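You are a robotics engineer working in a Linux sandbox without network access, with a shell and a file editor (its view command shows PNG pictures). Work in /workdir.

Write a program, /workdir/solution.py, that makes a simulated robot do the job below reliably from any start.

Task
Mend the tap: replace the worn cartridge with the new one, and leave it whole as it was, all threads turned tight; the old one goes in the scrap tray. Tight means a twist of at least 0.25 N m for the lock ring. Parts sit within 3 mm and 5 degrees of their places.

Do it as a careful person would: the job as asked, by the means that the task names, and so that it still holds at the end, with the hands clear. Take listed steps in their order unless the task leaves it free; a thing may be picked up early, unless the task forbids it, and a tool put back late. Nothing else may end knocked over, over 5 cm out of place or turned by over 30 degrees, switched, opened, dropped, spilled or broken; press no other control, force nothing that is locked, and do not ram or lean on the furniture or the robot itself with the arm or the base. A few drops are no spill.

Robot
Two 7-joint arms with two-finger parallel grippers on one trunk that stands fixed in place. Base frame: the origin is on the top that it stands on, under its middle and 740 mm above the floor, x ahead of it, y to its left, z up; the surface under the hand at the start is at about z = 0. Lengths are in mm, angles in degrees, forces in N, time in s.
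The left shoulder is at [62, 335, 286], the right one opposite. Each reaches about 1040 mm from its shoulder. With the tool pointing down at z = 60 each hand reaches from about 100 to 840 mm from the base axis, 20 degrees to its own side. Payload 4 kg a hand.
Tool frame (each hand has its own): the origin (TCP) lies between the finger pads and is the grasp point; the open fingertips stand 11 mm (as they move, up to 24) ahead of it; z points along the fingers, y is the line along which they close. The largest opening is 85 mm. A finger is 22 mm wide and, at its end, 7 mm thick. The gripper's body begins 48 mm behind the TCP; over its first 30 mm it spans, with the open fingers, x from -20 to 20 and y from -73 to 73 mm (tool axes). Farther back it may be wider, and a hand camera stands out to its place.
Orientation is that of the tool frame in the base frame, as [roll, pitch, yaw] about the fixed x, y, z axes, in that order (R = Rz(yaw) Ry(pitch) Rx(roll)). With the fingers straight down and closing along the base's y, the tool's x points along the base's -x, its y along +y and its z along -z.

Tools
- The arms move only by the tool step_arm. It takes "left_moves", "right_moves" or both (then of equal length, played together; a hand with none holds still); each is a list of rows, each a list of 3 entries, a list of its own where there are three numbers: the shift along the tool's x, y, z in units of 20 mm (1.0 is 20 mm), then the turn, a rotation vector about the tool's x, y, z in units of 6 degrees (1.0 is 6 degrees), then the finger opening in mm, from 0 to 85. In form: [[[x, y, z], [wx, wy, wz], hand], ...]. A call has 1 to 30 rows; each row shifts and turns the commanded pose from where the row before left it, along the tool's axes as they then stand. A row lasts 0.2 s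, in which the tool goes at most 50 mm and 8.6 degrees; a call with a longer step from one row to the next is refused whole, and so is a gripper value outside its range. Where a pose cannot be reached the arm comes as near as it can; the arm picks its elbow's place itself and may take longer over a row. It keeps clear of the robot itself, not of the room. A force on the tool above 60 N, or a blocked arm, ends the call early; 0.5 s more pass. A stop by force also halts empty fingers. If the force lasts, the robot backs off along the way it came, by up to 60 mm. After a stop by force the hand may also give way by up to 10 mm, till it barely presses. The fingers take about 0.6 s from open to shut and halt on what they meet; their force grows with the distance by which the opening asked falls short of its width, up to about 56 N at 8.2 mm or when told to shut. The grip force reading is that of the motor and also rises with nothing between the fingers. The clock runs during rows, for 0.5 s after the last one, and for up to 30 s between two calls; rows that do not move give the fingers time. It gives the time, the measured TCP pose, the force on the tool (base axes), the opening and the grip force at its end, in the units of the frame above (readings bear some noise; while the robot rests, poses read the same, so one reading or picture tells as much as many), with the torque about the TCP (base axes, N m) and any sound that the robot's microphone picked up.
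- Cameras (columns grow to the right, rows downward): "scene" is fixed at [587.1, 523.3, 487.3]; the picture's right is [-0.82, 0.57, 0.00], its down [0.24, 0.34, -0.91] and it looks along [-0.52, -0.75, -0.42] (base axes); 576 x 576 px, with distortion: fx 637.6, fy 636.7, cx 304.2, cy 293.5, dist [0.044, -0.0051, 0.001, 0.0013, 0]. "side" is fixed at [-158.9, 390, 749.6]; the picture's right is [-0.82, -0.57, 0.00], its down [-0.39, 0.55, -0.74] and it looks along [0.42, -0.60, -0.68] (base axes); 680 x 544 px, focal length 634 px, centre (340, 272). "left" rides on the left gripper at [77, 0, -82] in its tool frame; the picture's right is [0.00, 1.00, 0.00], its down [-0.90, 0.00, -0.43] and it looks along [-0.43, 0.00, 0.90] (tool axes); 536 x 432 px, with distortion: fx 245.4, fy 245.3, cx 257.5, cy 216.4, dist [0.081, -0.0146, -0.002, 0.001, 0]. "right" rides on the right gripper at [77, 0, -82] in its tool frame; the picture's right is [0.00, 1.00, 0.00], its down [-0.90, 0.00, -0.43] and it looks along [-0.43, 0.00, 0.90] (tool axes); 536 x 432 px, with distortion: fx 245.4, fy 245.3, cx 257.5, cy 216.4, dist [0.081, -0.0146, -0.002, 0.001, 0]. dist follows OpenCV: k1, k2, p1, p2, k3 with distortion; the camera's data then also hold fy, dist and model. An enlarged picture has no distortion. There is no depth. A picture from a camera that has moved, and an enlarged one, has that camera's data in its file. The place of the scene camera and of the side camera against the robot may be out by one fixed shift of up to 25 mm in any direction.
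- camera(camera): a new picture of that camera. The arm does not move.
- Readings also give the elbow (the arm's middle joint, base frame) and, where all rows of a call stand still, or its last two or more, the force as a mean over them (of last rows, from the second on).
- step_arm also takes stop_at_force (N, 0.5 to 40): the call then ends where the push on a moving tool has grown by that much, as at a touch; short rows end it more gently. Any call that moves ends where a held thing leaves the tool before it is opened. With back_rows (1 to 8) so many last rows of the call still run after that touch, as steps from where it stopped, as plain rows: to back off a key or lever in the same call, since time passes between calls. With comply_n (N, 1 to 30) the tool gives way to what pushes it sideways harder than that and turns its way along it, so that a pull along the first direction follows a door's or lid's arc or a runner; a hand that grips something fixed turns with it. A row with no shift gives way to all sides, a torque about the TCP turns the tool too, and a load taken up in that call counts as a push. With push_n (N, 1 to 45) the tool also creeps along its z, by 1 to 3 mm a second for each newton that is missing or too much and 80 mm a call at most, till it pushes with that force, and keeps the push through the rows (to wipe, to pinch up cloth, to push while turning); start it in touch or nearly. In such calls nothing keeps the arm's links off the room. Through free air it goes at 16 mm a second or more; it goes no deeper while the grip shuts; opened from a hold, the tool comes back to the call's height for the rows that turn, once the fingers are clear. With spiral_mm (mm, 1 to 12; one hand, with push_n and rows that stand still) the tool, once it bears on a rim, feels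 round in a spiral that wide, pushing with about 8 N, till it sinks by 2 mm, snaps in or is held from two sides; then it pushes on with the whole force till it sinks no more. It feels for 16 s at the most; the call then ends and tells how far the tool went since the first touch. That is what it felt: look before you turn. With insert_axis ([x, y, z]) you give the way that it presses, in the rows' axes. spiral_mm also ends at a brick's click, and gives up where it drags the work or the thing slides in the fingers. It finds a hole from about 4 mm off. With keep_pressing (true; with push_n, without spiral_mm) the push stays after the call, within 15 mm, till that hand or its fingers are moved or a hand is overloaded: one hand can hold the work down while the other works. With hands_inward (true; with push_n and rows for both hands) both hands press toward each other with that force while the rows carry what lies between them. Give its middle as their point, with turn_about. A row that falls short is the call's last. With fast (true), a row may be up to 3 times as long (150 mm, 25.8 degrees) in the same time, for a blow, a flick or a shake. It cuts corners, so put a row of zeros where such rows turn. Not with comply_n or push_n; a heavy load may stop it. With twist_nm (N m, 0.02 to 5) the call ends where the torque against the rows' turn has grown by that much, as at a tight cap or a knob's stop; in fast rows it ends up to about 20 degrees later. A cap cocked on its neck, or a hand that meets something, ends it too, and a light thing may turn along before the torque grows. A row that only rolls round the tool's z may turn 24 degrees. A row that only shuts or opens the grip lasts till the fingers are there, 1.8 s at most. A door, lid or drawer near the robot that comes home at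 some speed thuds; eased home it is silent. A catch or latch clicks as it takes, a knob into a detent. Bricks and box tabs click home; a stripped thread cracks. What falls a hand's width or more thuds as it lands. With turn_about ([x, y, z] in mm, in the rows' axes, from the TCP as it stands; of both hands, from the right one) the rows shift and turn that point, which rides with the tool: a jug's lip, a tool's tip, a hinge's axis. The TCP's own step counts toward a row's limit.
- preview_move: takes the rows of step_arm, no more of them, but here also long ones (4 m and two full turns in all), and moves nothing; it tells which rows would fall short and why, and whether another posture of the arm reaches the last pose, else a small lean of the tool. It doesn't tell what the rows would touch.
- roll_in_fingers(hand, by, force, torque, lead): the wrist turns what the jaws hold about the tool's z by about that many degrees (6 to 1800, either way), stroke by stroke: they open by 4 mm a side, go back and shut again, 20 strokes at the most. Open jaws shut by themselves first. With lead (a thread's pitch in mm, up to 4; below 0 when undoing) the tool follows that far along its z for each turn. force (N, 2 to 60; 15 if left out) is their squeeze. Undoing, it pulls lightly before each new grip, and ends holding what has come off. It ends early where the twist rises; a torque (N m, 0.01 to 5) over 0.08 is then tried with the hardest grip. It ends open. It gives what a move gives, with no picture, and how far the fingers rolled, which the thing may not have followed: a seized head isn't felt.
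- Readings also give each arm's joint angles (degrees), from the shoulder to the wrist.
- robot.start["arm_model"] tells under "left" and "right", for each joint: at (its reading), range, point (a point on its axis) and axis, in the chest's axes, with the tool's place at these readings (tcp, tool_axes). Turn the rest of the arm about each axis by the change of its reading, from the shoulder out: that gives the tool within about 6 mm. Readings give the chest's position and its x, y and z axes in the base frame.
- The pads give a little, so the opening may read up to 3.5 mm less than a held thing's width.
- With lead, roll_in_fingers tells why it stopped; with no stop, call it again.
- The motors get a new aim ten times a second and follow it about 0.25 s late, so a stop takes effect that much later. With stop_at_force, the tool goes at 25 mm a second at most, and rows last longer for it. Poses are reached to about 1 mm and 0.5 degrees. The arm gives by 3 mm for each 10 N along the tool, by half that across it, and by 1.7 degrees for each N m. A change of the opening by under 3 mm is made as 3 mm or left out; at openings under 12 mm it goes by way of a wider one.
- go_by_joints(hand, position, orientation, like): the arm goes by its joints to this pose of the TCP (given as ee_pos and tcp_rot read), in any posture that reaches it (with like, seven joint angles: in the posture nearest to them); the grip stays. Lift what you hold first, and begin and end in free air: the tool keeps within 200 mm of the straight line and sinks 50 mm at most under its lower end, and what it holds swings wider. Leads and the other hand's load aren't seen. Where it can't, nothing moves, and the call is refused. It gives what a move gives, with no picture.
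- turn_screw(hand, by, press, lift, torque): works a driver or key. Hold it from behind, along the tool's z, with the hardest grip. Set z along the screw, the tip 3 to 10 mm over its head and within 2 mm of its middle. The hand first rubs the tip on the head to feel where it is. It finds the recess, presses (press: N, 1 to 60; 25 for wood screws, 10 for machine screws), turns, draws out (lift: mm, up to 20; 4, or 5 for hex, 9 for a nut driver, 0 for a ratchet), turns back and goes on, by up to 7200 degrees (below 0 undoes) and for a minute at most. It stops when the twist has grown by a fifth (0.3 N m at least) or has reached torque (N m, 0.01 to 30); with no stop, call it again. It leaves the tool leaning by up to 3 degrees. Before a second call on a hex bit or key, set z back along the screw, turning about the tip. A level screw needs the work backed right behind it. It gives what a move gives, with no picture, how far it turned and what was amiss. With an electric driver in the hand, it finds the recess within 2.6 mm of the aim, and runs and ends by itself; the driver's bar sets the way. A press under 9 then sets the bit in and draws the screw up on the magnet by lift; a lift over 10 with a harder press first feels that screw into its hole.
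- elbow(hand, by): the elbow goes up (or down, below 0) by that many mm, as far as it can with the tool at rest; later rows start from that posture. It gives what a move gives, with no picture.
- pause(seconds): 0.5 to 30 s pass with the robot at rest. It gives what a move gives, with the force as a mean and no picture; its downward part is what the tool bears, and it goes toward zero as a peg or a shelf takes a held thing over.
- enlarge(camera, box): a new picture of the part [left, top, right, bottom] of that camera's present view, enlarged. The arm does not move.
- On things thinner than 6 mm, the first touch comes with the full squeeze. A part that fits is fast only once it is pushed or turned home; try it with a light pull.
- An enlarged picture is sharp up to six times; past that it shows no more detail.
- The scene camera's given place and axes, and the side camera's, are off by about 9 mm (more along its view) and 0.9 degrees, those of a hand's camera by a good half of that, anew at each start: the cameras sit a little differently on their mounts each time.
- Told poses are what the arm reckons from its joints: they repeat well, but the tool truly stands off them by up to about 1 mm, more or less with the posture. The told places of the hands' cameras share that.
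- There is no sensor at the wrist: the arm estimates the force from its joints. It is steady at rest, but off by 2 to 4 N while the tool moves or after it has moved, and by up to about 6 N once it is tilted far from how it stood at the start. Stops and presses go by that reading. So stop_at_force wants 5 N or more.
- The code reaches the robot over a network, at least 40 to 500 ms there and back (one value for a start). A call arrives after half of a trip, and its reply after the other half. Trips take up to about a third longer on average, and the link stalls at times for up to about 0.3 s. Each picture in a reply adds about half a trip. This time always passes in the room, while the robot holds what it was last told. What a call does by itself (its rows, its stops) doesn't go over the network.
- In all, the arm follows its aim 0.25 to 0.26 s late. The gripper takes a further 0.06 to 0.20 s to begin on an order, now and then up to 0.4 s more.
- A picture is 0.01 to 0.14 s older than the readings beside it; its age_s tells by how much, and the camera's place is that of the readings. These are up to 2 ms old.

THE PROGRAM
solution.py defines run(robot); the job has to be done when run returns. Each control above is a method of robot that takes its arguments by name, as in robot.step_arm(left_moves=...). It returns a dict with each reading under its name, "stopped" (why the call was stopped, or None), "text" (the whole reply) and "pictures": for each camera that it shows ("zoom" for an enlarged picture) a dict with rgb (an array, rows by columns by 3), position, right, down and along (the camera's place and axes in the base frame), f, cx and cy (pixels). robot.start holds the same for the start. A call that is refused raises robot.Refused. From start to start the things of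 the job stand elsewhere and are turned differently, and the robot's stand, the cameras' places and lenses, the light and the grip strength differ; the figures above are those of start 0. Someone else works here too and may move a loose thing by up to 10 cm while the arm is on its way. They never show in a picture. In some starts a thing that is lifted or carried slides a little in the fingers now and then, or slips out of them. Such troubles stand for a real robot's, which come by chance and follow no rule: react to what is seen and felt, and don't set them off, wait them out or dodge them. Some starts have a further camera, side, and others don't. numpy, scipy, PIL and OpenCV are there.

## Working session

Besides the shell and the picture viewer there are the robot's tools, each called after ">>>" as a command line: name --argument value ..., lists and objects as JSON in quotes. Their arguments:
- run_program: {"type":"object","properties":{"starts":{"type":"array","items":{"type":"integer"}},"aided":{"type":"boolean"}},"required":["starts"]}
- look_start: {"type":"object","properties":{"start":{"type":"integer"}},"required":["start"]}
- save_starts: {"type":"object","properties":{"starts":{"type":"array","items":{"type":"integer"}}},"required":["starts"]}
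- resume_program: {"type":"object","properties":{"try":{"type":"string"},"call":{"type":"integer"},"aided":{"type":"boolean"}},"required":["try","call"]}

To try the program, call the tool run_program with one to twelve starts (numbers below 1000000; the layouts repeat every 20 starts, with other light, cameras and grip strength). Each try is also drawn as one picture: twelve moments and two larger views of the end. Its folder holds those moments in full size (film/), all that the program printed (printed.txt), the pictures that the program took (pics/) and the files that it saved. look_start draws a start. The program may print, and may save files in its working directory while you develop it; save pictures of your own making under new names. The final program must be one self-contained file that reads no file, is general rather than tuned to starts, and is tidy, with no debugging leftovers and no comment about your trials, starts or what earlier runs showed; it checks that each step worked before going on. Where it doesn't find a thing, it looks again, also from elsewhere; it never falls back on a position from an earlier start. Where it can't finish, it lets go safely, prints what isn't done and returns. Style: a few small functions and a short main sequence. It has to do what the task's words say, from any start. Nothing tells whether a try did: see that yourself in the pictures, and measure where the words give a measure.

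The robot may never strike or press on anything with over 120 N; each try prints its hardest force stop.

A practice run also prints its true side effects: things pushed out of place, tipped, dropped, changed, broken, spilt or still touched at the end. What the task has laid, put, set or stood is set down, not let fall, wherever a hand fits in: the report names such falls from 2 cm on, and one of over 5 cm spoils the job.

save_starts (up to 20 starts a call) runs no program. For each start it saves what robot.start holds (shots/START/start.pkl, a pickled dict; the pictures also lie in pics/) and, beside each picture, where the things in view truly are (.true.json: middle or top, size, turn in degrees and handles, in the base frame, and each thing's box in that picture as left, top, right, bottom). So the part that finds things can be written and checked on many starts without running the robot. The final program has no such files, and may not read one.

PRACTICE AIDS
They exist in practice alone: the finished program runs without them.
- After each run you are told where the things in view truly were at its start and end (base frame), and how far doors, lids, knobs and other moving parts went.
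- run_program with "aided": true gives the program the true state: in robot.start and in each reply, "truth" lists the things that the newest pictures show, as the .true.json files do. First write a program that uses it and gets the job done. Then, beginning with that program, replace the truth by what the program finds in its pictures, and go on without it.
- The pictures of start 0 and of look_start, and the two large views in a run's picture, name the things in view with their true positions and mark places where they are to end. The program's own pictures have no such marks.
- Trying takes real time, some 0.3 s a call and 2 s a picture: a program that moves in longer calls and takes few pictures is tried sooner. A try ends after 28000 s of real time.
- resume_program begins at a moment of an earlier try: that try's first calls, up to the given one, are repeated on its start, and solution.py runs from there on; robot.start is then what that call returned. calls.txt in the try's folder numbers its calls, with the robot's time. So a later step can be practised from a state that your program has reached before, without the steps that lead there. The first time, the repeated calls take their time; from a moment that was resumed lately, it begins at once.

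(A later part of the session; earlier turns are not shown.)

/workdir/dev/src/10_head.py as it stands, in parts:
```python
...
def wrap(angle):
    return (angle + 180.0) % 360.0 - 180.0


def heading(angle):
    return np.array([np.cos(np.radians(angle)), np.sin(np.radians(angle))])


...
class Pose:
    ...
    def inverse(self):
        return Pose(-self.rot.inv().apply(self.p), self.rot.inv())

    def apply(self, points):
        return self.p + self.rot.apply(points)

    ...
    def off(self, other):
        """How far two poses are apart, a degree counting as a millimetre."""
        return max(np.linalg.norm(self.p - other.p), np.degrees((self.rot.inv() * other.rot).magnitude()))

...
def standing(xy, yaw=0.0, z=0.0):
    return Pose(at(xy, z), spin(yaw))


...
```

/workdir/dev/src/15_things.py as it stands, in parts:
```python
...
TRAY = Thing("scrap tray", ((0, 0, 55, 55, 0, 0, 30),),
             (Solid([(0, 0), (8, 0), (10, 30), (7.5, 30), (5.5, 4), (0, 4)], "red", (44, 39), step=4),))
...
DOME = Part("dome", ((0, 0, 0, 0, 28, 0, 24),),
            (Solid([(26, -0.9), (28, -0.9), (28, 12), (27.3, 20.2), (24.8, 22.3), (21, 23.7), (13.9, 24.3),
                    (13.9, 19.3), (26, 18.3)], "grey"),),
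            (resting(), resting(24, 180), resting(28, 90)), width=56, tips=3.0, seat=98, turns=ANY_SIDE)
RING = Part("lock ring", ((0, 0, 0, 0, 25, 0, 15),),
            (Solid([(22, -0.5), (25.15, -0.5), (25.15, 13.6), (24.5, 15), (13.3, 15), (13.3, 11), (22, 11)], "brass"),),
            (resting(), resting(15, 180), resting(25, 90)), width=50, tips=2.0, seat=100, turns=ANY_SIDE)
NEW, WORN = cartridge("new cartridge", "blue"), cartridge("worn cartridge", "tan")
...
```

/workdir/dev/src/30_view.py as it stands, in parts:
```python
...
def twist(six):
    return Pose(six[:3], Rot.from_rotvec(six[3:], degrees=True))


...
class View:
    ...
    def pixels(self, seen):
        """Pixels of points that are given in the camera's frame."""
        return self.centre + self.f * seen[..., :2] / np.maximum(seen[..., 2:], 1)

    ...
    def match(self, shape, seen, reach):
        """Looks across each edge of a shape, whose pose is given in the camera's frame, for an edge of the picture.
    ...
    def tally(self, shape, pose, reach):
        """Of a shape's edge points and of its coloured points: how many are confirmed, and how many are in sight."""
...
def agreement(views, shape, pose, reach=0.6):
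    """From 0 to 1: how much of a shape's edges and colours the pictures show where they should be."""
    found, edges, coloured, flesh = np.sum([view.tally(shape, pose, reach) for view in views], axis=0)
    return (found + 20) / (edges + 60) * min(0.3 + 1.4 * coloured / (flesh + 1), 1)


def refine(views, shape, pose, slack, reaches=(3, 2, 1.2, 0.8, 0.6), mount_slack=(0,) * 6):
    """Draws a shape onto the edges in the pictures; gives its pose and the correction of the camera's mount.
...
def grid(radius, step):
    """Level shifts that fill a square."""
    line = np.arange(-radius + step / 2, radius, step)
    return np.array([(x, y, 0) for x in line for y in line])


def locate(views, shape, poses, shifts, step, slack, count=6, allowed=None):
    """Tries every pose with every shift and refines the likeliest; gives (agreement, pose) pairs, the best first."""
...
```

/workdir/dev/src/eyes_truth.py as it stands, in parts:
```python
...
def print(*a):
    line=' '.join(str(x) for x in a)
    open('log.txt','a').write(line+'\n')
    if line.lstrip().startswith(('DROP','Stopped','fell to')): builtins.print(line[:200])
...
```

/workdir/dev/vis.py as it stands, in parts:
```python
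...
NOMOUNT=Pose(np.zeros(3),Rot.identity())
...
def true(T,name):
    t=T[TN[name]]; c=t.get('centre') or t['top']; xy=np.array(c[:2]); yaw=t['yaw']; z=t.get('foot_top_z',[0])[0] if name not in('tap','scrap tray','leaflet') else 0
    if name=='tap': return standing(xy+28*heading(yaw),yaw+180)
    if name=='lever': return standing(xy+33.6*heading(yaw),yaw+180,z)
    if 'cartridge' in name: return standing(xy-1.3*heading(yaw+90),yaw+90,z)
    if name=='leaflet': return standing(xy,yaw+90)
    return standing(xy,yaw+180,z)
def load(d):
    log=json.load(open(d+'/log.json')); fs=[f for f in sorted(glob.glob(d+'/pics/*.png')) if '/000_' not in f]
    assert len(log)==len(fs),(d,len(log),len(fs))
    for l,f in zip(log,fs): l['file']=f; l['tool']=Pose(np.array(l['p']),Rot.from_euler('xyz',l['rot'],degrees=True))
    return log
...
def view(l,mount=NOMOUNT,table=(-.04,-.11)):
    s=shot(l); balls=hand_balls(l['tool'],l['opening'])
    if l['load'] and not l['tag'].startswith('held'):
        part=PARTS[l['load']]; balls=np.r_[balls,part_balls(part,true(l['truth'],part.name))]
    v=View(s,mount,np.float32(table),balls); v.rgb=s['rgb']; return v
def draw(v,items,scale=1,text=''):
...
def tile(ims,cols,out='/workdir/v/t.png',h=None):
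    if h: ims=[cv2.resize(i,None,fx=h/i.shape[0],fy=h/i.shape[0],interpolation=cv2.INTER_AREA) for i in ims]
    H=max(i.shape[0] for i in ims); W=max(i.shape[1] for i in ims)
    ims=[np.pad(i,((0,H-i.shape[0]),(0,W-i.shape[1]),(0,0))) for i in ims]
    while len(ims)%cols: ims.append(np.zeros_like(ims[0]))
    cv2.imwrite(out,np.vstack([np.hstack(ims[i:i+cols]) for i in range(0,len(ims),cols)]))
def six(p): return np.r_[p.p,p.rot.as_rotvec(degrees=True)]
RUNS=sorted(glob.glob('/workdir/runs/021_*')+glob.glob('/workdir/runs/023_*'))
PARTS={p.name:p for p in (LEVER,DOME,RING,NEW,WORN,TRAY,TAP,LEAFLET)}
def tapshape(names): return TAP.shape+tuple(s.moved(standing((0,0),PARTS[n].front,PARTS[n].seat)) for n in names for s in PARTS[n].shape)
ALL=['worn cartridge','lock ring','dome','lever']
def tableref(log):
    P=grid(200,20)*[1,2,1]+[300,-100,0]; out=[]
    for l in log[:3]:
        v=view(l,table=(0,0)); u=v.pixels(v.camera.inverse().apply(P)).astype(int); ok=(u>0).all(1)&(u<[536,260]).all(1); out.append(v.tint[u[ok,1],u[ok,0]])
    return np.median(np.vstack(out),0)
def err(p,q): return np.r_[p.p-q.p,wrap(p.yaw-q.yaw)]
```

View /workdir/v/t.png

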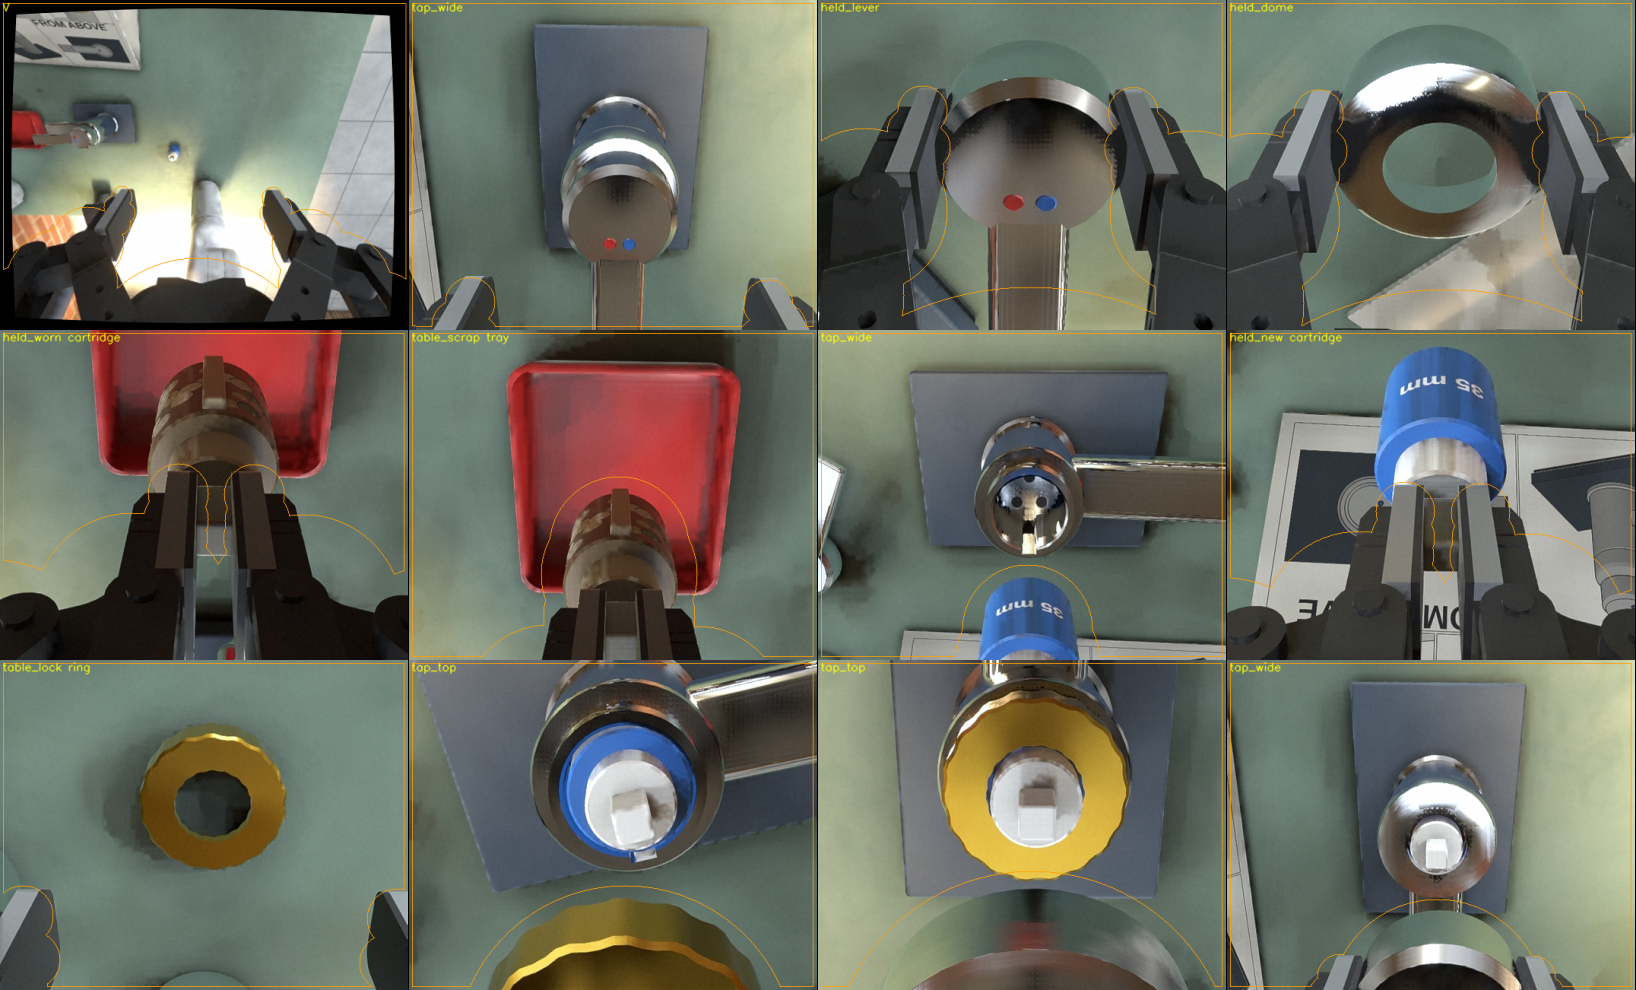

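```bash
cd /workdir; export OMP_NUM_THREADS=1 OPENBLAS_NUM_THREADS=1; cat > v/c1.py <<'E'
import sys; sys.path.insert(0,'/workdir/dev')
from vis import *
M=pickle.load(open('v/mounts.pkl','rb')); sh=tapshape(ALL); E=[]; OUT={}
for d in RUNS:
    log=load(d); ref=tableref(log); tap=true(log[3]['truth'],'tap'); t=time.time(); m0=twist(M[d][:6])
    V=[view(l,NOMOUNT,ref) for l in log[:3]]
    f=locate(V,sh,[standing((x,y),a) for x in (200,400) for y in (-300,-100,100,300) for a in range(0,360,12)],grid(100,10),10,(10,10,0,0,0,8))
    p,m1=refine(V,sh,f[0][1],(10,10,0,0,0,8),(20,15,15,10,10,7,5,4),(4,4,4,.4,.4,.4)); e1=err(p,tap)
    V=[view(l,m1,ref) for l in log[:3]]; a1=agreement(V,sh,p,3)
    V=[view(l,m1,ref) for l in log if l['tag'].startswith('cal')]
    p,m2=refine(V,sh,p,(5,5,0,0,0,3),(10,8,6,5,4,3,2,1.5,1,.8,.6),(4,4,4,.4,.4,.4)); m2=m1*m2
    V=[view(l,m2,ref) for l in log if l['tag'].startswith('cal')]; E.append(six(m0.inverse()*m2)); OUT[d]=(six(m2),ref)
    print(d[-3:],np.round([x[0] for x in f[:3]],2),'survey',round(a1,2),e1[[0,1,3]].round(1),'cal',err(p,tap)[[0,1,3]].round(1),E[-1],np.round(agreement(V,sh,p),2),round(time.time()-t,1))
print(np.mean(E,0),np.std(E,0)); pickle.dump(OUT,open('v/cal.pkl','wb'))
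E
python3 v/c1.py
```

```text
100 [0.45 0.44 0.28] survey 0.69 [-1.1 -1.1 -0.2] cal [-0.9 -0.4 -0.2] [-0.02  0.04 -1.11 -0.04  0.02 -0.07] 0.79 12.1
101 [0.42 0.39 0.32] survey 0.66 [-1.   0.3 -0.3] cal [-0.4  0.4 -0.9] [ 0.7   0.5   0.2   0.02 -0.27  0.28] 0.8 12.8
102 [0.39 0.32 0.27] survey 0.64 [-0.8 -1.5 -1.2] cal [-0.9 -0.8  0.2] [ 0.41  0.22  0.32  0.03 -0.16  0.05] 0.78 12.5
103 [0.37 0.37 0.25] survey 0.64 [ 1.3 -0.8 -0.5] cal [ 1.  -0.3 -0. ] [ 1.2  -0.14  1.04 -0.13 -0.43  0.37] 0.78 12.0
104 [0.43 0.39 0.31] survey 0.61 [-0.9 -1.6 -0.8] cal [-1.2 -0.4 -0.1] [ 0.46 -0.42 -1.29 -0.19 -0.14  0.36] 0.75 12.6
105 [0.53 0.53 0.38] survey 0.68 [-1.7  0.1 -0.5] cal [-1.   0.4 -0.2] [ 0.23 -0.05 -0.55 -0.07 -0.08  0.12] 0.81 12.3
106 [0.59 0.59 0.59] survey 0.62 [-1.  -1.  -0.4] cal [-0.8 -0.2 -0.2] [ 0.35 -0.17 -0.64 -0.13 -0.13  0.28] 0.8 12.5
107 [0.56 0.56 0.36] survey 0.6 [-1.6  0.5 -0.2] cal [-1.   0.7 -0.4] [ 0.09  0.26  0.07  0.   -0.06  0.2 ] 0.76 11.9
108 [0.48 0.48 0.3 ] survey 0.68 [-0.4 -0.9 -0.3] cal [-0.2 -0.4  0.2] [-0.02 -0.18 -1.04 -0.08  0.01 -0.02] 0.77 11.4
110 [0.61 0.61 0.38] survey 0.65 [-1.2 -1.1  0. ] cal [-0.6 -0.3  0.1] [-0.03  0.   -0.85 -0.04  0.03 -0.01] 0.76 12.0
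112 [0.56 0.55 0.36] survey 0.68 [ 0.5 -0.5 -1. ] cal [ 0.1 -0.1 -0.4] [ 0.24  0.11 -0.64 -0.06 -0.08  0.18] 0.81 12.5
115 [0.46 0.45 0.4 ] survey 0.61 [ 1.3 -2.4 -0.2] cal [ 0.6 -0.9 -0.3] [ 0.29 -0.82 -0.52 -0.27 -0.09  0.22] 0.77 12.8
109 [0.44 0.43 0.35] survey 0.63 [-1.2 -0.4 -0. ] cal [-0.5 -0.5 -0.5] [ 0.13 -0.03 -1.16 -0.07 -0.02  0.02] 0.78 12.5
111 [0.44 0.43 0.4 ] survey 0.66 [ 0.6  0.1 -0.2] cal [ 0.4  0.8 -0.3] [ 0.35 -0.45 -0.71 -0.23 -0.11  0.28] 0.79 11.8
113 [0.37 0.36 0.35] survey 0.63 [-0.1 -1.3 -0.3] cal [ 0.  -0.5 -0. ] [ 0.09  0.21 -0.28  0.05 -0.03 -0.1 ] 0.77 11.1
114 [0.36 0.35 0.31] survey 0.61 [-0.1 -0.8 -0.4] cal [ 0.2 -0.4 -0.5] [ 0.58 -0.03  0.49 -0.15 -0.24  0.31] 0.78 11.5
116 [0.37 0.37 0.36] survey 0.63 [ 0.7 -0.5 -0.4] cal [0.8 0.4 0. ] [ 0.18 -0.19 -1.06 -0.08 -0.01 -0.05] 0.79 12.0
117 [0.5  0.49 0.36] survey 0.67 [-1.2 -1.2 -0.4] cal [-0.3 -0.8  0.1] [-0.04 -0.04 -0.27 -0.03  0.02 -0.02] 0.81 12.2
118 [0.31 0.29 0.26] survey 0.62 [ 0.7 -0.9 -1.6] cal [ 0.5 -0.8 -0.1] [ 0.64 -0.04 -0.1  -0.11 -0.23  0.25] 0.8 11.8
119 [0.6  0.6  0.46] survey 0.66 [-0.6 -1.9 -0.8] cal [-0.9 -0.3 -0.2] [-0.09  0.09 -0.23 -0.01  0.03 -0.05] 0.8 11.7
120 [0.54 0.53 0.3 ] survey 0.66 [ 0.5 -0.9 -0.1] cal [ 0.6 -0.4 -0.3] [ 0.13 -0.1  -0.72 -0.07 -0.04  0.07] 0.81 12.5
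122 [0.39 0.35 0.28] survey 0.63 [ 1.3 -1.1 -0.4] cal [0.9 0.9 0.2] [ 0.29 -0.53  0.1  -0.14 -0.11  0.01] 0.75 12.3
130 [0.52 0.5  0.29] survey 0.67 [ 0.8 -1.4 -0.5] cal [ 0.7 -0.8 -0.2] [ 0.41  0.08 -0.45 -0.03 -0.14  0.12] 0.78 11.6
135 [0.41 0.39 0.26] survey 0.63 [ 1.2 -1.8 -0.9] cal [ 0.4 -0.2 -0. ] [ 0.26 -0.24 -0.52 -0.1  -0.06  0.07] 0.75 11.4
[ 0.29 -0.08 -0.41 -0.08 -0.1   0.12] [0.29 0.27 0.56 0.08 0.11 0.14]
```

```bash
cd /workdir; export OMP_NUM_THREADS=1 OPENBLAS_NUM_THREADS=1; cat > v/c2.py <<'E'
import sys; sys.path.insert(0,'/workdir/dev')
from vis import *
C=pickle.load(open('v/cal.pkl','rb')); rng=np.random.default_rng(0); R={}
for d in RUNS:
    log=load(d); m=twist(C[d][0]); ref=C[d][1]; out=[]
    for i,l in enumerate(log):
        if l['tag']!='tap_wide': continue
        V=[view(log[i],m,ref),view(log[i+1],m,ref)]; tap=true(log[i+1]['truth'],'tap'); sh=tapshape(l['fitted']); ps=[]
        for k in range(2):
            p0=tap*standing(rng.uniform(-3,3,2),rng.uniform(-2,2))
            ps.append(refine(V,sh,p0,(3,3,0,0,0,2),(6,4,3,2,1.2,.8,.6))[0])
        e=err(ps[0],tap)[[0,1,3]]; a=agreement(V,sh,ps[0]); wrong=max(agreement(V,sh,refine(V,sh,tap*standing(25*heading(q)),(3,3,0,0,0,2),(6,4,3,2,1.2,.8,.6))[0]) for q in (rng.uniform(0,360),))
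        R.setdefault((tuple(l['fitted']),l['load']),[]).append([*e,a,wrong,ps[0].off(ps[1])]); out.append(f'{e[0]:.1f},{e[1]:.1f}')
    print(d[-3:],*out)
for k,v in R.items(): v=np.array(v); print(k,len(v),'mean',v.mean(0),'std',v.std(0)[:3],'maxerr',abs(v).max(0),'min agr',v[:,3].min().round(2))
E
python3 v/c2.py > v/c2.txt & cat > v/c3.py <<'E'
import sys; sys.path.insert(0,'/workdir/dev')
from vis import *
C=pickle.load(open('v/cal.pkl','rb')); rng=np.random.default_rng(0); R={}
for d in RUNS:
    log=load(d); m=twist(C[d][0]); ref=C[d][1]
    for i,l in enumerate(log):
        if not l['tag'].startswith('table_'): continue
        th=PARTS[l['tag'][6:]]; V=[view(l,m,ref)]; tp=true(l['truth'],th.name); t=time.time()
        s=V[0].camera.inverse().apply(tp.p); u=V[0].pixels(s)
        if np.linalg.norm(u-[268,217])>150: continue
        p0=tp*standing(rng.uniform(-8,8,2),rng.uniform(-4,4))
        yaws=[0] if th in(DOME,RING) else range(0,360,10)
        f=locate(V,th.shape,[p0*standing((0,0),a) for a in yaws],grid(20,2),2,(3,3,0,0,0,6),8)
        e=err(f[0][1],tp)[[0,1,3]]
        if th in(DOME,RING): e[2]=wrap(f[0][1].yaw-p0.yaw)
        if th is TRAY: e[2]=(e[2]+90)%180-90
        other=max([a for a,p in f if abs(wrap(p.yaw-f[0][1].yaw))>20],default=0)
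        R.setdefault(th.name,[]).append([*e,f[0][0],other])
        if th is NEW or abs(e).max()>2: print(d[-3:],i,th.name,e.round(1),round(f[0][0],2),round(other,2),'turn',round(wrap(l['tool'].yaw-tp.yaw)),round(time.time()-t,1))
for k,v in R.items(): v=np.array(v); print(k,len(v),'mean',v.mean(0),'std',v.std(0)[:3],'maxerr',abs(v).max(0),'min agr',v[:,3].min().round(2))
E
python3 v/c3.py; wait; cat v/c2.txt
```

```text
101 23 scrap tray [ 3.1  6.6 89.2] 0.6 0.58 turn 0 0.4
101 24 new cartridge [-0.9  0.8 -2.4] 0.77 0.71 turn 0 0.5
102 24 new cartridge [-1.5 -1.5  0.6] 0.78 0.78 turn 0 0.4
103 24 new cartridge [0.5 0.1 5.4] 0.73 0.69 turn 0 0.4
104 25 scrap tray [-2.1  0.5 -2.2] 0.45 0.41 turn 0 0.3
104 26 new cartridge [-1.2  0.  -0.7] 0.64 0.57 turn 0 0.4
105 25 scrap tray [-2.1  3.2  0.9] 0.55 0.5 turn 0 0.3
105 26 new cartridge [-1.5  0.8 -0. ] 0.77 0.69 turn 0 0.5
106 24 new cartridge [-1.4 -0.8 -1.3] 0.72 0.72 turn 0 0.4
107 25 scrap tray [-2.   2.5 -1.9] 0.54 0.53 turn 0 0.3
107 26 new cartridge [ -1.2   0.4 -94.6] 0.78 0.77 turn 90 0.4
108 24 new cartridge [-0.2 -1.  82.7] 0.74 0.7 turn 90 0.4
112 24 new cartridge [ 0.4 -0.  -0.8] 0.81 0.8 turn 90 0.4
112 33 dome [-1.3  2.4  1.4] 0.81 0 turn 0 0.1
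115 24 new cartridge [ 1.  -0.4  0.3] 0.68 0.65 turn 0 0.4
109 25 scrap tray [-6.2  6.1 89.7] 0.44 0.43 turn 0 0.2
109 26 new cartridge [-0.6  0.1 87. ] 0.64 0.6 turn -180 0.3
111 25 scrap tray [ 0.2  2.6 -1.8] 0.55 0.51 turn 0 0.3
111 26 new cartridge [0.2 0.8 0.4] 0.76 0.7 turn 0 0.4
113 24 new cartridge [-0.2 -0.2  1.2] 0.73 0.68 turn 0 0.5
113 37 lever [  0.4  -0.5 178. ] 0.35 0.28 turn 180 0.4
114 23 scrap tray [-1.   0.1  2.7] 0.47 0.46 turn 0 0.3
114 24 new cartridge [ 0.3 -0.1 -0.2] 0.74 0.6 turn 0 0.4
116 25 scrap tray [  4.7   4.4 -89.9] 0.54 0.5 turn 0 0.3
116 26 new cartridge [ 0.7 -0.1  2.8] 0.78 0.77 turn 90 0.5
117 23 scrap tray [-0.9  1.   2.6] 0.56 0.54 turn 0 0.3
117 24 new cartridge [-0.4 -0.4 87.3] 0.74 0.71 turn -90 0.4
118 26 new cartridge [-0.3 -1.3 -1. ] 0.82 0.81 turn -90 0.4
118 39 lever [ -3.8 -13.8   1.4] 0.72 0.38 turn 179 0.4
119 23 scrap tray [-1.1  0.3 -2.1] 0.56 0.54 turn 0 0.2
119 24 new cartridge [-1.  -0.2  0.7] 0.78 0.76 turn -90 0.3
119 26 new cartridge [  -1.     0.2 -176.6] 0.63 0.62 turn 0 0.3
120 26 new cartridge [ 1.1 -0.7  2.6] 0.78 0.72 turn -180 0.4
120 30 new cartridge [ 0.7 -0.7  0.5] 0.79 0.71 turn -180 0.4
122 25 scrap tray [0.7 4.  1.1] 0.57 0.57 turn 0 0.3
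122 26 new cartridge [1.2 0.3 0.2] 0.78 0.74 turn 0 0.5
130 26 new cartridge [  0.6  -1.6 -88.6] 0.58 0.55 turn 0 0.4
135 23 scrap tray [0.2 0.9 2.5] 0.45 0.42 turn 0 0.3
135 24 new cartridge [ 0.8  0.2 -0.5] 0.56 0.56 turn 0 0.4
scrap tray 22 mean [-0.31  1.84  4.02  0.54  0.52] std [ 2.02  1.91 32.87] maxerr [ 6.24  6.57 89.87  0.6   0.59] min agr 0.44
new cartridge 24 mean [-0.16 -0.22 -3.95  0.73  0.69] std [ 0.87  0.67 53.89] maxerr [  1.5    1.65 176.59   0.82   0.81] min agr 0.56
lock ring 41 mean [ 0.15 -0.12  0.13  0.81  0.  ] std [0.67 0.86 0.46] maxerr [1.59 1.82 1.04 0.84 0.  ] min agr 0.53
dome 20 mean [-0.12  0.11  0.05  0.79  0.  ] std [0.77 0.79 0.69] maxerr [1.81 2.4  1.4  0.85 0.  ] min agr 0.62
lever 22 mean [-0.31 -0.64  8.11  0.69  0.43] std [ 0.97  2.94 37.07] maxerr [  3.78  13.76 177.97   0.8    0.49] min agr 0.35
100 -0.7,-0.4
101 -0.4,1.1 -0.7,0.3 -0.4,1.0 -0.8,1.3 -1.0,1.0 0.1,1.2 -0.5,0.5 -0.4,1.3
102 -1.3,-1.0 -0.6,-0.6 -0.7,-1.0 -0.3,-0.9 -1.6,-0.3 -1.9,-0.9 -1.1,-0.8 -1.4,-1.8
103 1.0,-0.3 1.0,-0.8 0.7,-0.4 1.0,-0.6 1.1,-0.6 1.1,-0.2 1.3,-0.6 0.9,-0.4
104 -1.3,-0.3 -1.6,-0.7 -1.2,-0.1 -1.6,-0.6 -1.3,-0.7 -1.4,-0.7 -0.8,-0.2 -0.8,-0.6 -1.6,-0.8
105 -1.0,0.6 -0.4,0.6 -0.7,0.3 -0.5,0.3 -1.2,0.2 -2.2,0.1 -1.0,0.0 -0.9,0.8 -1.3,0.7
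106 -0.6,-0.3 -0.8,-0.2 -0.6,-0.2 -0.6,-0.2 -1.3,-0.4 -1.1,-0.1 -1.1,-0.5 -0.5,-0.5
107 -0.8,0.8 -1.2,0.8 -1.4,0.8 -0.9,0.6 -1.0,0.6 -0.9,-0.3 -1.0,0.4 -1.2,0.6 -1.0,0.1
108 -0.1,-0.5 -0.3,-0.4 -0.1,-0.4 -0.3,-0.5 0.3,-0.2 0.0,-0.2 -0.1,-0.6 -0.1,-0.4
110 -0.8,-0.2 -0.4,-0.0 -0.4,-0.2
112 0.0,-0.8 -0.3,-0.2 0.0,-0.6 0.3,-0.0 0.1,0.2 -0.2,-0.0 -0.4,0.2 -0.3,0.0
115 0.4,-0.8 0.7,-0.5 0.3,-0.5 0.1,-0.6 -0.0,-0.7
109 -0.4,-0.4 -0.3,-0.4 -0.2,-0.5 -0.6,-0.6 -0.5,-0.4 -0.5,-0.3 -0.5,-0.2 -0.2,-0.1 -0.1,-0.4
111 0.3,1.0 0.6,1.2 0.7,1.0 0.5,1.0 0.6,1.1 0.7,1.1 1.0,1.2 1.0,1.0 0.6,1.2
113 0.0,-0.7 -0.0,-0.4 -0.1,-0.8 0.5,-0.4 0.2,-0.4 -0.0,-0.1 0.4,0.1 0.2,-0.5
114 0.3,-0.5 0.1,-0.1 0.3,-0.2 0.4,-0.0 0.3,-0.2 0.4,-0.1 0.4,-0.0 0.5,0.1
116 0.9,-0.0 0.8,0.2 0.8,0.5 0.8,0.1 0.9,0.1 0.8,-0.4 0.8,0.4 1.1,0.3 0.8,-0.2
117 -0.6,-0.9 -0.1,-0.5 -0.4,-0.9 -0.3,-0.8
118 0.7,-0.6 0.5,-0.4 0.1,-0.2 0.0,-0.4 0.2,-0.4 -0.0,0.2 0.8,-1.1 0.5,-1.4
119 -0.8,-0.1 -0.9,-0.0 -1.0,-0.3 -0.3,-0.6 -0.6,-0.7 -0.4,-0.3 -0.1,-0.7 -0.2,-0.4
120 0.5,-0.4 0.3,0.1 0.4,-0.1 0.3,-0.2 0.5,-0.2 0.9,-0.1 0.7,-0.1 0.8,-0.4 0.6,-0.3
122 0.7,0.7 0.7,1.1 0.5,1.7 0.4,0.9 0.8,0.8
130 0.8,-0.8 0.6,-1.1 0.3,-1.2 0.2,-1.1 0.5,-1.3 0.9,-0.5 0.7,-1.0 0.7,-0.9 0.3,-0.8
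135 0.5,-0.3 0.5,0.2 0.5,-0.3 0.4,-0.3 0.7,-0.2 0.5,-0.0 0.5,-0.1 0.5,-0.2
(('worn cartridge', 'lock ring', 'dome', 'lever'), None) 35 mean [-0.09 -0.12 -0.19  0.79  0.12  0.02] std [0.72 0.65 0.25] maxerr [1.62 1.17 0.85 0.83 0.3  0.06] min agr 0.71
(('worn cartridge', 'lock ring', 'dome'), None) 23 mean [-0.11 -0.06 -0.37  0.67  0.12  0.03] std [0.65 0.62 0.2 ] maxerr [1.42 1.7  0.93 0.73 0.27 0.07] min agr 0.56
(('worn cartridge', 'lock ring'), None) 22 mean [-0.13 -0.2  -0.21  0.8   0.1   0.04] std [0.59 0.61 0.29] maxerr [1.57 1.12 0.83 0.82 0.16 0.32] min agr 0.73
(('worn cartridge',), None) 22 mean [-0.02 -0.18 -0.13  0.7   0.11  0.17] std [0.67 0.63 0.32] maxerr [1.34 1.33 0.94 0.75 0.21 1.31] min agr 0.58
((), 'new cartridge') 20 mean [-0.17 -0.17 -0.22  0.72  0.16  0.11] std [0.93 0.48 0.25] maxerr [2.18 1.14 0.79 0.78 0.25 1.04] min agr 0.55
(('new cartridge',), 'lock ring') 19 mean [-0.04 -0.07 -0.15  0.75  0.11  0.14] std [0.82 0.58 0.26] maxerr [1.87 1.21 0.78 0.81 0.2  1.48] min agr 0.69
(('new cartridge', 'lock ring'), 'dome') 19 mean [ 0.01 -0.18 -0.35  0.79  0.1   0.05] std [0.77 0.61 0.24] maxerr [1.26 1.4  0.82 0.83 0.2  0.2 ] min agr 0.75
(('new cartridge', 'lock ring', 'dome'), 'lever') 18 mean [-0.13 -0.18 -0.18  0.63  0.12  0.02] std [0.75 0.7  0.25] maxerr [1.57 1.83 0.75 0.72 0.28 0.11] min agr 0.54
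```

```bash
cd /workdir; export OMP_NUM_THREADS=1 OPENBLAS_NUM_THREADS=1; cat > v/c4.py <<'E'
import sys; sys.path.insert(0,'/workdir/dev')
from vis import *
C=pickle.load(open('v/cal.pkl','rb')); ims=[]
for d in RUNS:
    log=load(d); m=twist(C[d][0]); ref=C[d][1]
    for i,l in enumerate(log):
        if l['tag']!='table_new cartridge': continue
        v=view(l,m,ref); tp=true(l['truth'],'new cartridge'); u=v.pixels(v.camera.inverse().apply(tp.apply([0,0,40]))).astype(int)
        im=np.pad(v.rgb[...,::-1],((200,200),(200,200),(0,0)))[u[1]+200-115:u[1]+200+135,u[0]+200-100:u[0]+200+100]
        im=cv2.resize(im,None,fx=1.3,fy=1.3); cv2.putText(im,f"{d[-3:]} {wrap(l['tool'].yaw-tp.yaw):.0f}",(3,14),0,.5,(0,255,255),1); ims.append(im)
tile(ims,6)
E
python3 v/c4.py
```

```text
(no output)
```

View /workdir/v/t.png

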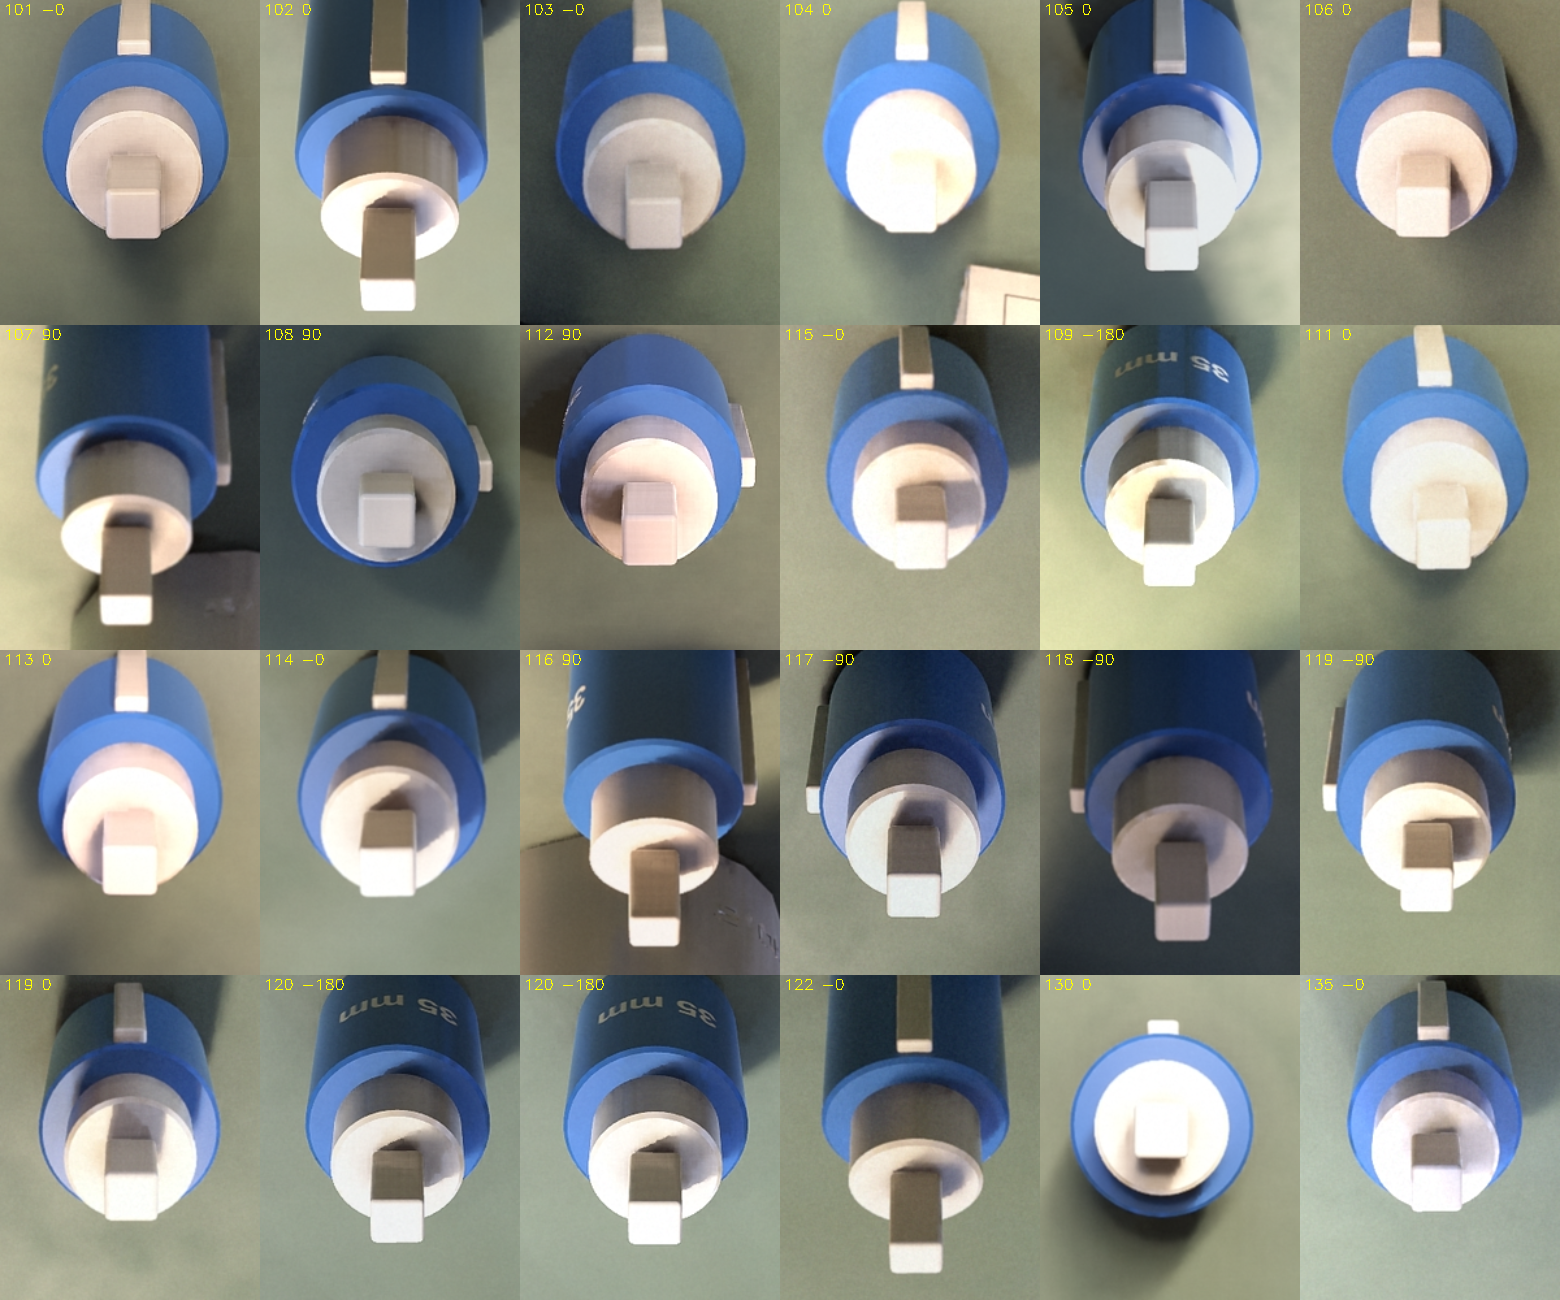

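```bash
cd /workdir; export OMP_NUM_THREADS=1 OPENBLAS_NUM_THREADS=1; cat > v/c5.py <<'E'
import sys; sys.path.insert(0,'/workdir/dev')
from vis import *
C=pickle.load(open('v/cal.pkl','rb')); ims=[]; rng=np.random.default_rng(0)
sh=NEW.shape
for d in RUNS:
    log=load(d); m=twist(C[d][0]); ref=C[d][1]
    for i,l in enumerate(log):
        if l['tag']!='table_new cartridge': continue
        v=view(l,m,ref); tp=true(l['truth'],'new cartridge')
        p=refine([v],sh,tp,(3,3,0,0,0,6))[0]
        T=np.array([v.tally(sh,p*standing((0,0),a),.6)[:2] for a in range(0,360,5)]); ev=T[:,0]-.4*T[:,1]
        rib=[v.match(sh,v.camera.inverse()*p*standing((0,0),a),.6) for a in (0,90,180,270)]
        rib=[(int(np.count_nonzero(r[2][r[0][:,0]>17.7])),int((r[0][:,0]>17.7).sum())) for r in rib]
        print(d[-3:],round(wrap(l['tool'].yaw-tp.yaw)),err(p,tp)[3].round(1),'best',5*ev.argmax(),ev[::18].round(),'far max',ev[4:-3].max().round(),rib)
        u=v.pixels(v.camera.inverse().apply(tp.apply([0,0,35]))).astype(int)
        ims.append(np.pad(draw(v,[(sh,p)],2),((400,400),(400,400),(0,0)))[2*u[1]+400-260:2*u[1]+400+290,2*u[0]+400-200:2*u[0]+400+200])
tile([ims[i] for i in (0,1,2,6,7,14,15,16)],4)
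E
python3 v/c5.py
```

```text
101 0 0.2 best 175 [130. 105. 131. 116.] far max 136.0 [(9, 9), (3, 41), (3, 6), (10, 39)]
102 0 0.6 best 0 [176. 113. 138. 110.] far max 138.0 [(67, 79), (0, 41), (0, 0), (0, 41)]
103 0 -0.4 best 175 [123. 102. 123. 105.] far max 138.0 [(8, 9), (7, 41), (3, 5), (2, 41)]
104 0 -0.2 best 0 [93. 64. 86. 67.] far max 90.0 [(8, 8), (0, 41), (3, 5), (0, 40)]
105 0 -0.2 best 0 [165. 104. 122.  99.] far max 142.0 [(77, 78), (6, 41), (0, 0), (3, 41)]
106 0 -0.6 best 265 [125. 105. 126. 127.] far max 153.0 [(7, 8), (2, 36), (3, 5), (19, 33)]
107 90 -0.3 best 355 [140. 120.  94. 120.] far max 129.0 [(40, 41), (29, 78), (2, 41), (0, 0)]
108 90 -0.4 best 0 [100.  93.  97.  98.] far max 98.0 [(6, 6), (2, 8), (1, 6), (1, 5)]
112 90 -1.3 best 5 [152. 134. 124. 135.] far max 144.0 [(30, 30), (2, 8), (4, 28), (0, 5)]
115 0 0.2 best 0 [138. 111. 133. 124.] far max 133.0 [(7, 9), (2, 41), (3, 5), (7, 41)]
109 -180 -0.9 best 5 [122.  84. 131.  85.] far max 131.0 [(0, 0), (0, 41), (52, 78), (0, 41)]
111 0 -0.2 best 355 [136. 110. 131. 121.] far max 134.0 [(9, 9), (0, 37), (3, 5), (6, 41)]
113 0 0.3 best 95 [124. 117. 125. 113.] far max 135.0 [(7, 8), (16, 41), (0, 4), (9, 41)]
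114 0 -1.2 best 0 [144. 123. 138. 118.] far max 138.0 [(8, 9), (0, 41), (3, 5), (1, 41)]
116 90 0.1 best 355 [132. 105.  99. 129.] far max 140.0 [(37, 41), (10, 78), (0, 41), (0, 0)]
117 -90 -0.5 best 5 [139. 127. 107. 126.] far max 148.0 [(37, 41), (0, 0), (0, 41), (35, 79)]
118 -90 0.4 best 0 [163. 148. 122. 123.] far max 150.0 [(39, 41), (0, 0), (0, 41), (10, 79)]
119 -90 0.1 best 5 [148. 132. 113. 124.] far max 132.0 [(41, 41), (0, 0), (6, 41), (26, 78)]
119 0 -0.4 best 185 [129. 106. 132. 116.] far max 133.0 [(7, 8), (0, 38), (3, 5), (2, 41)]
120 -180 1.4 best 5 [134. 113. 117. 109.] far max 136.0 [(0, 0), (3, 41), (16, 79), (1, 41)]
120 -180 1.5 best 355 [136. 117. 130. 115.] far max 132.0 [(0, 0), (2, 41), (21, 79), (2, 41)]
122 0 0.2 best 0 [161.  94. 117.  85.] far max 127.0 [(75, 78), (1, 41), (0, 0), (1, 41)]
130 0 -0.2 best 0 [74. 70. 70. 71.] far max 72.0 [(5, 5), (1, 5), (2, 5), (0, 5)]
135 0 -0.1 best 5 [133. 106. 131. 109.] far max 136.0 [(7, 8), (3, 41), (3, 5), (0, 41)]
```

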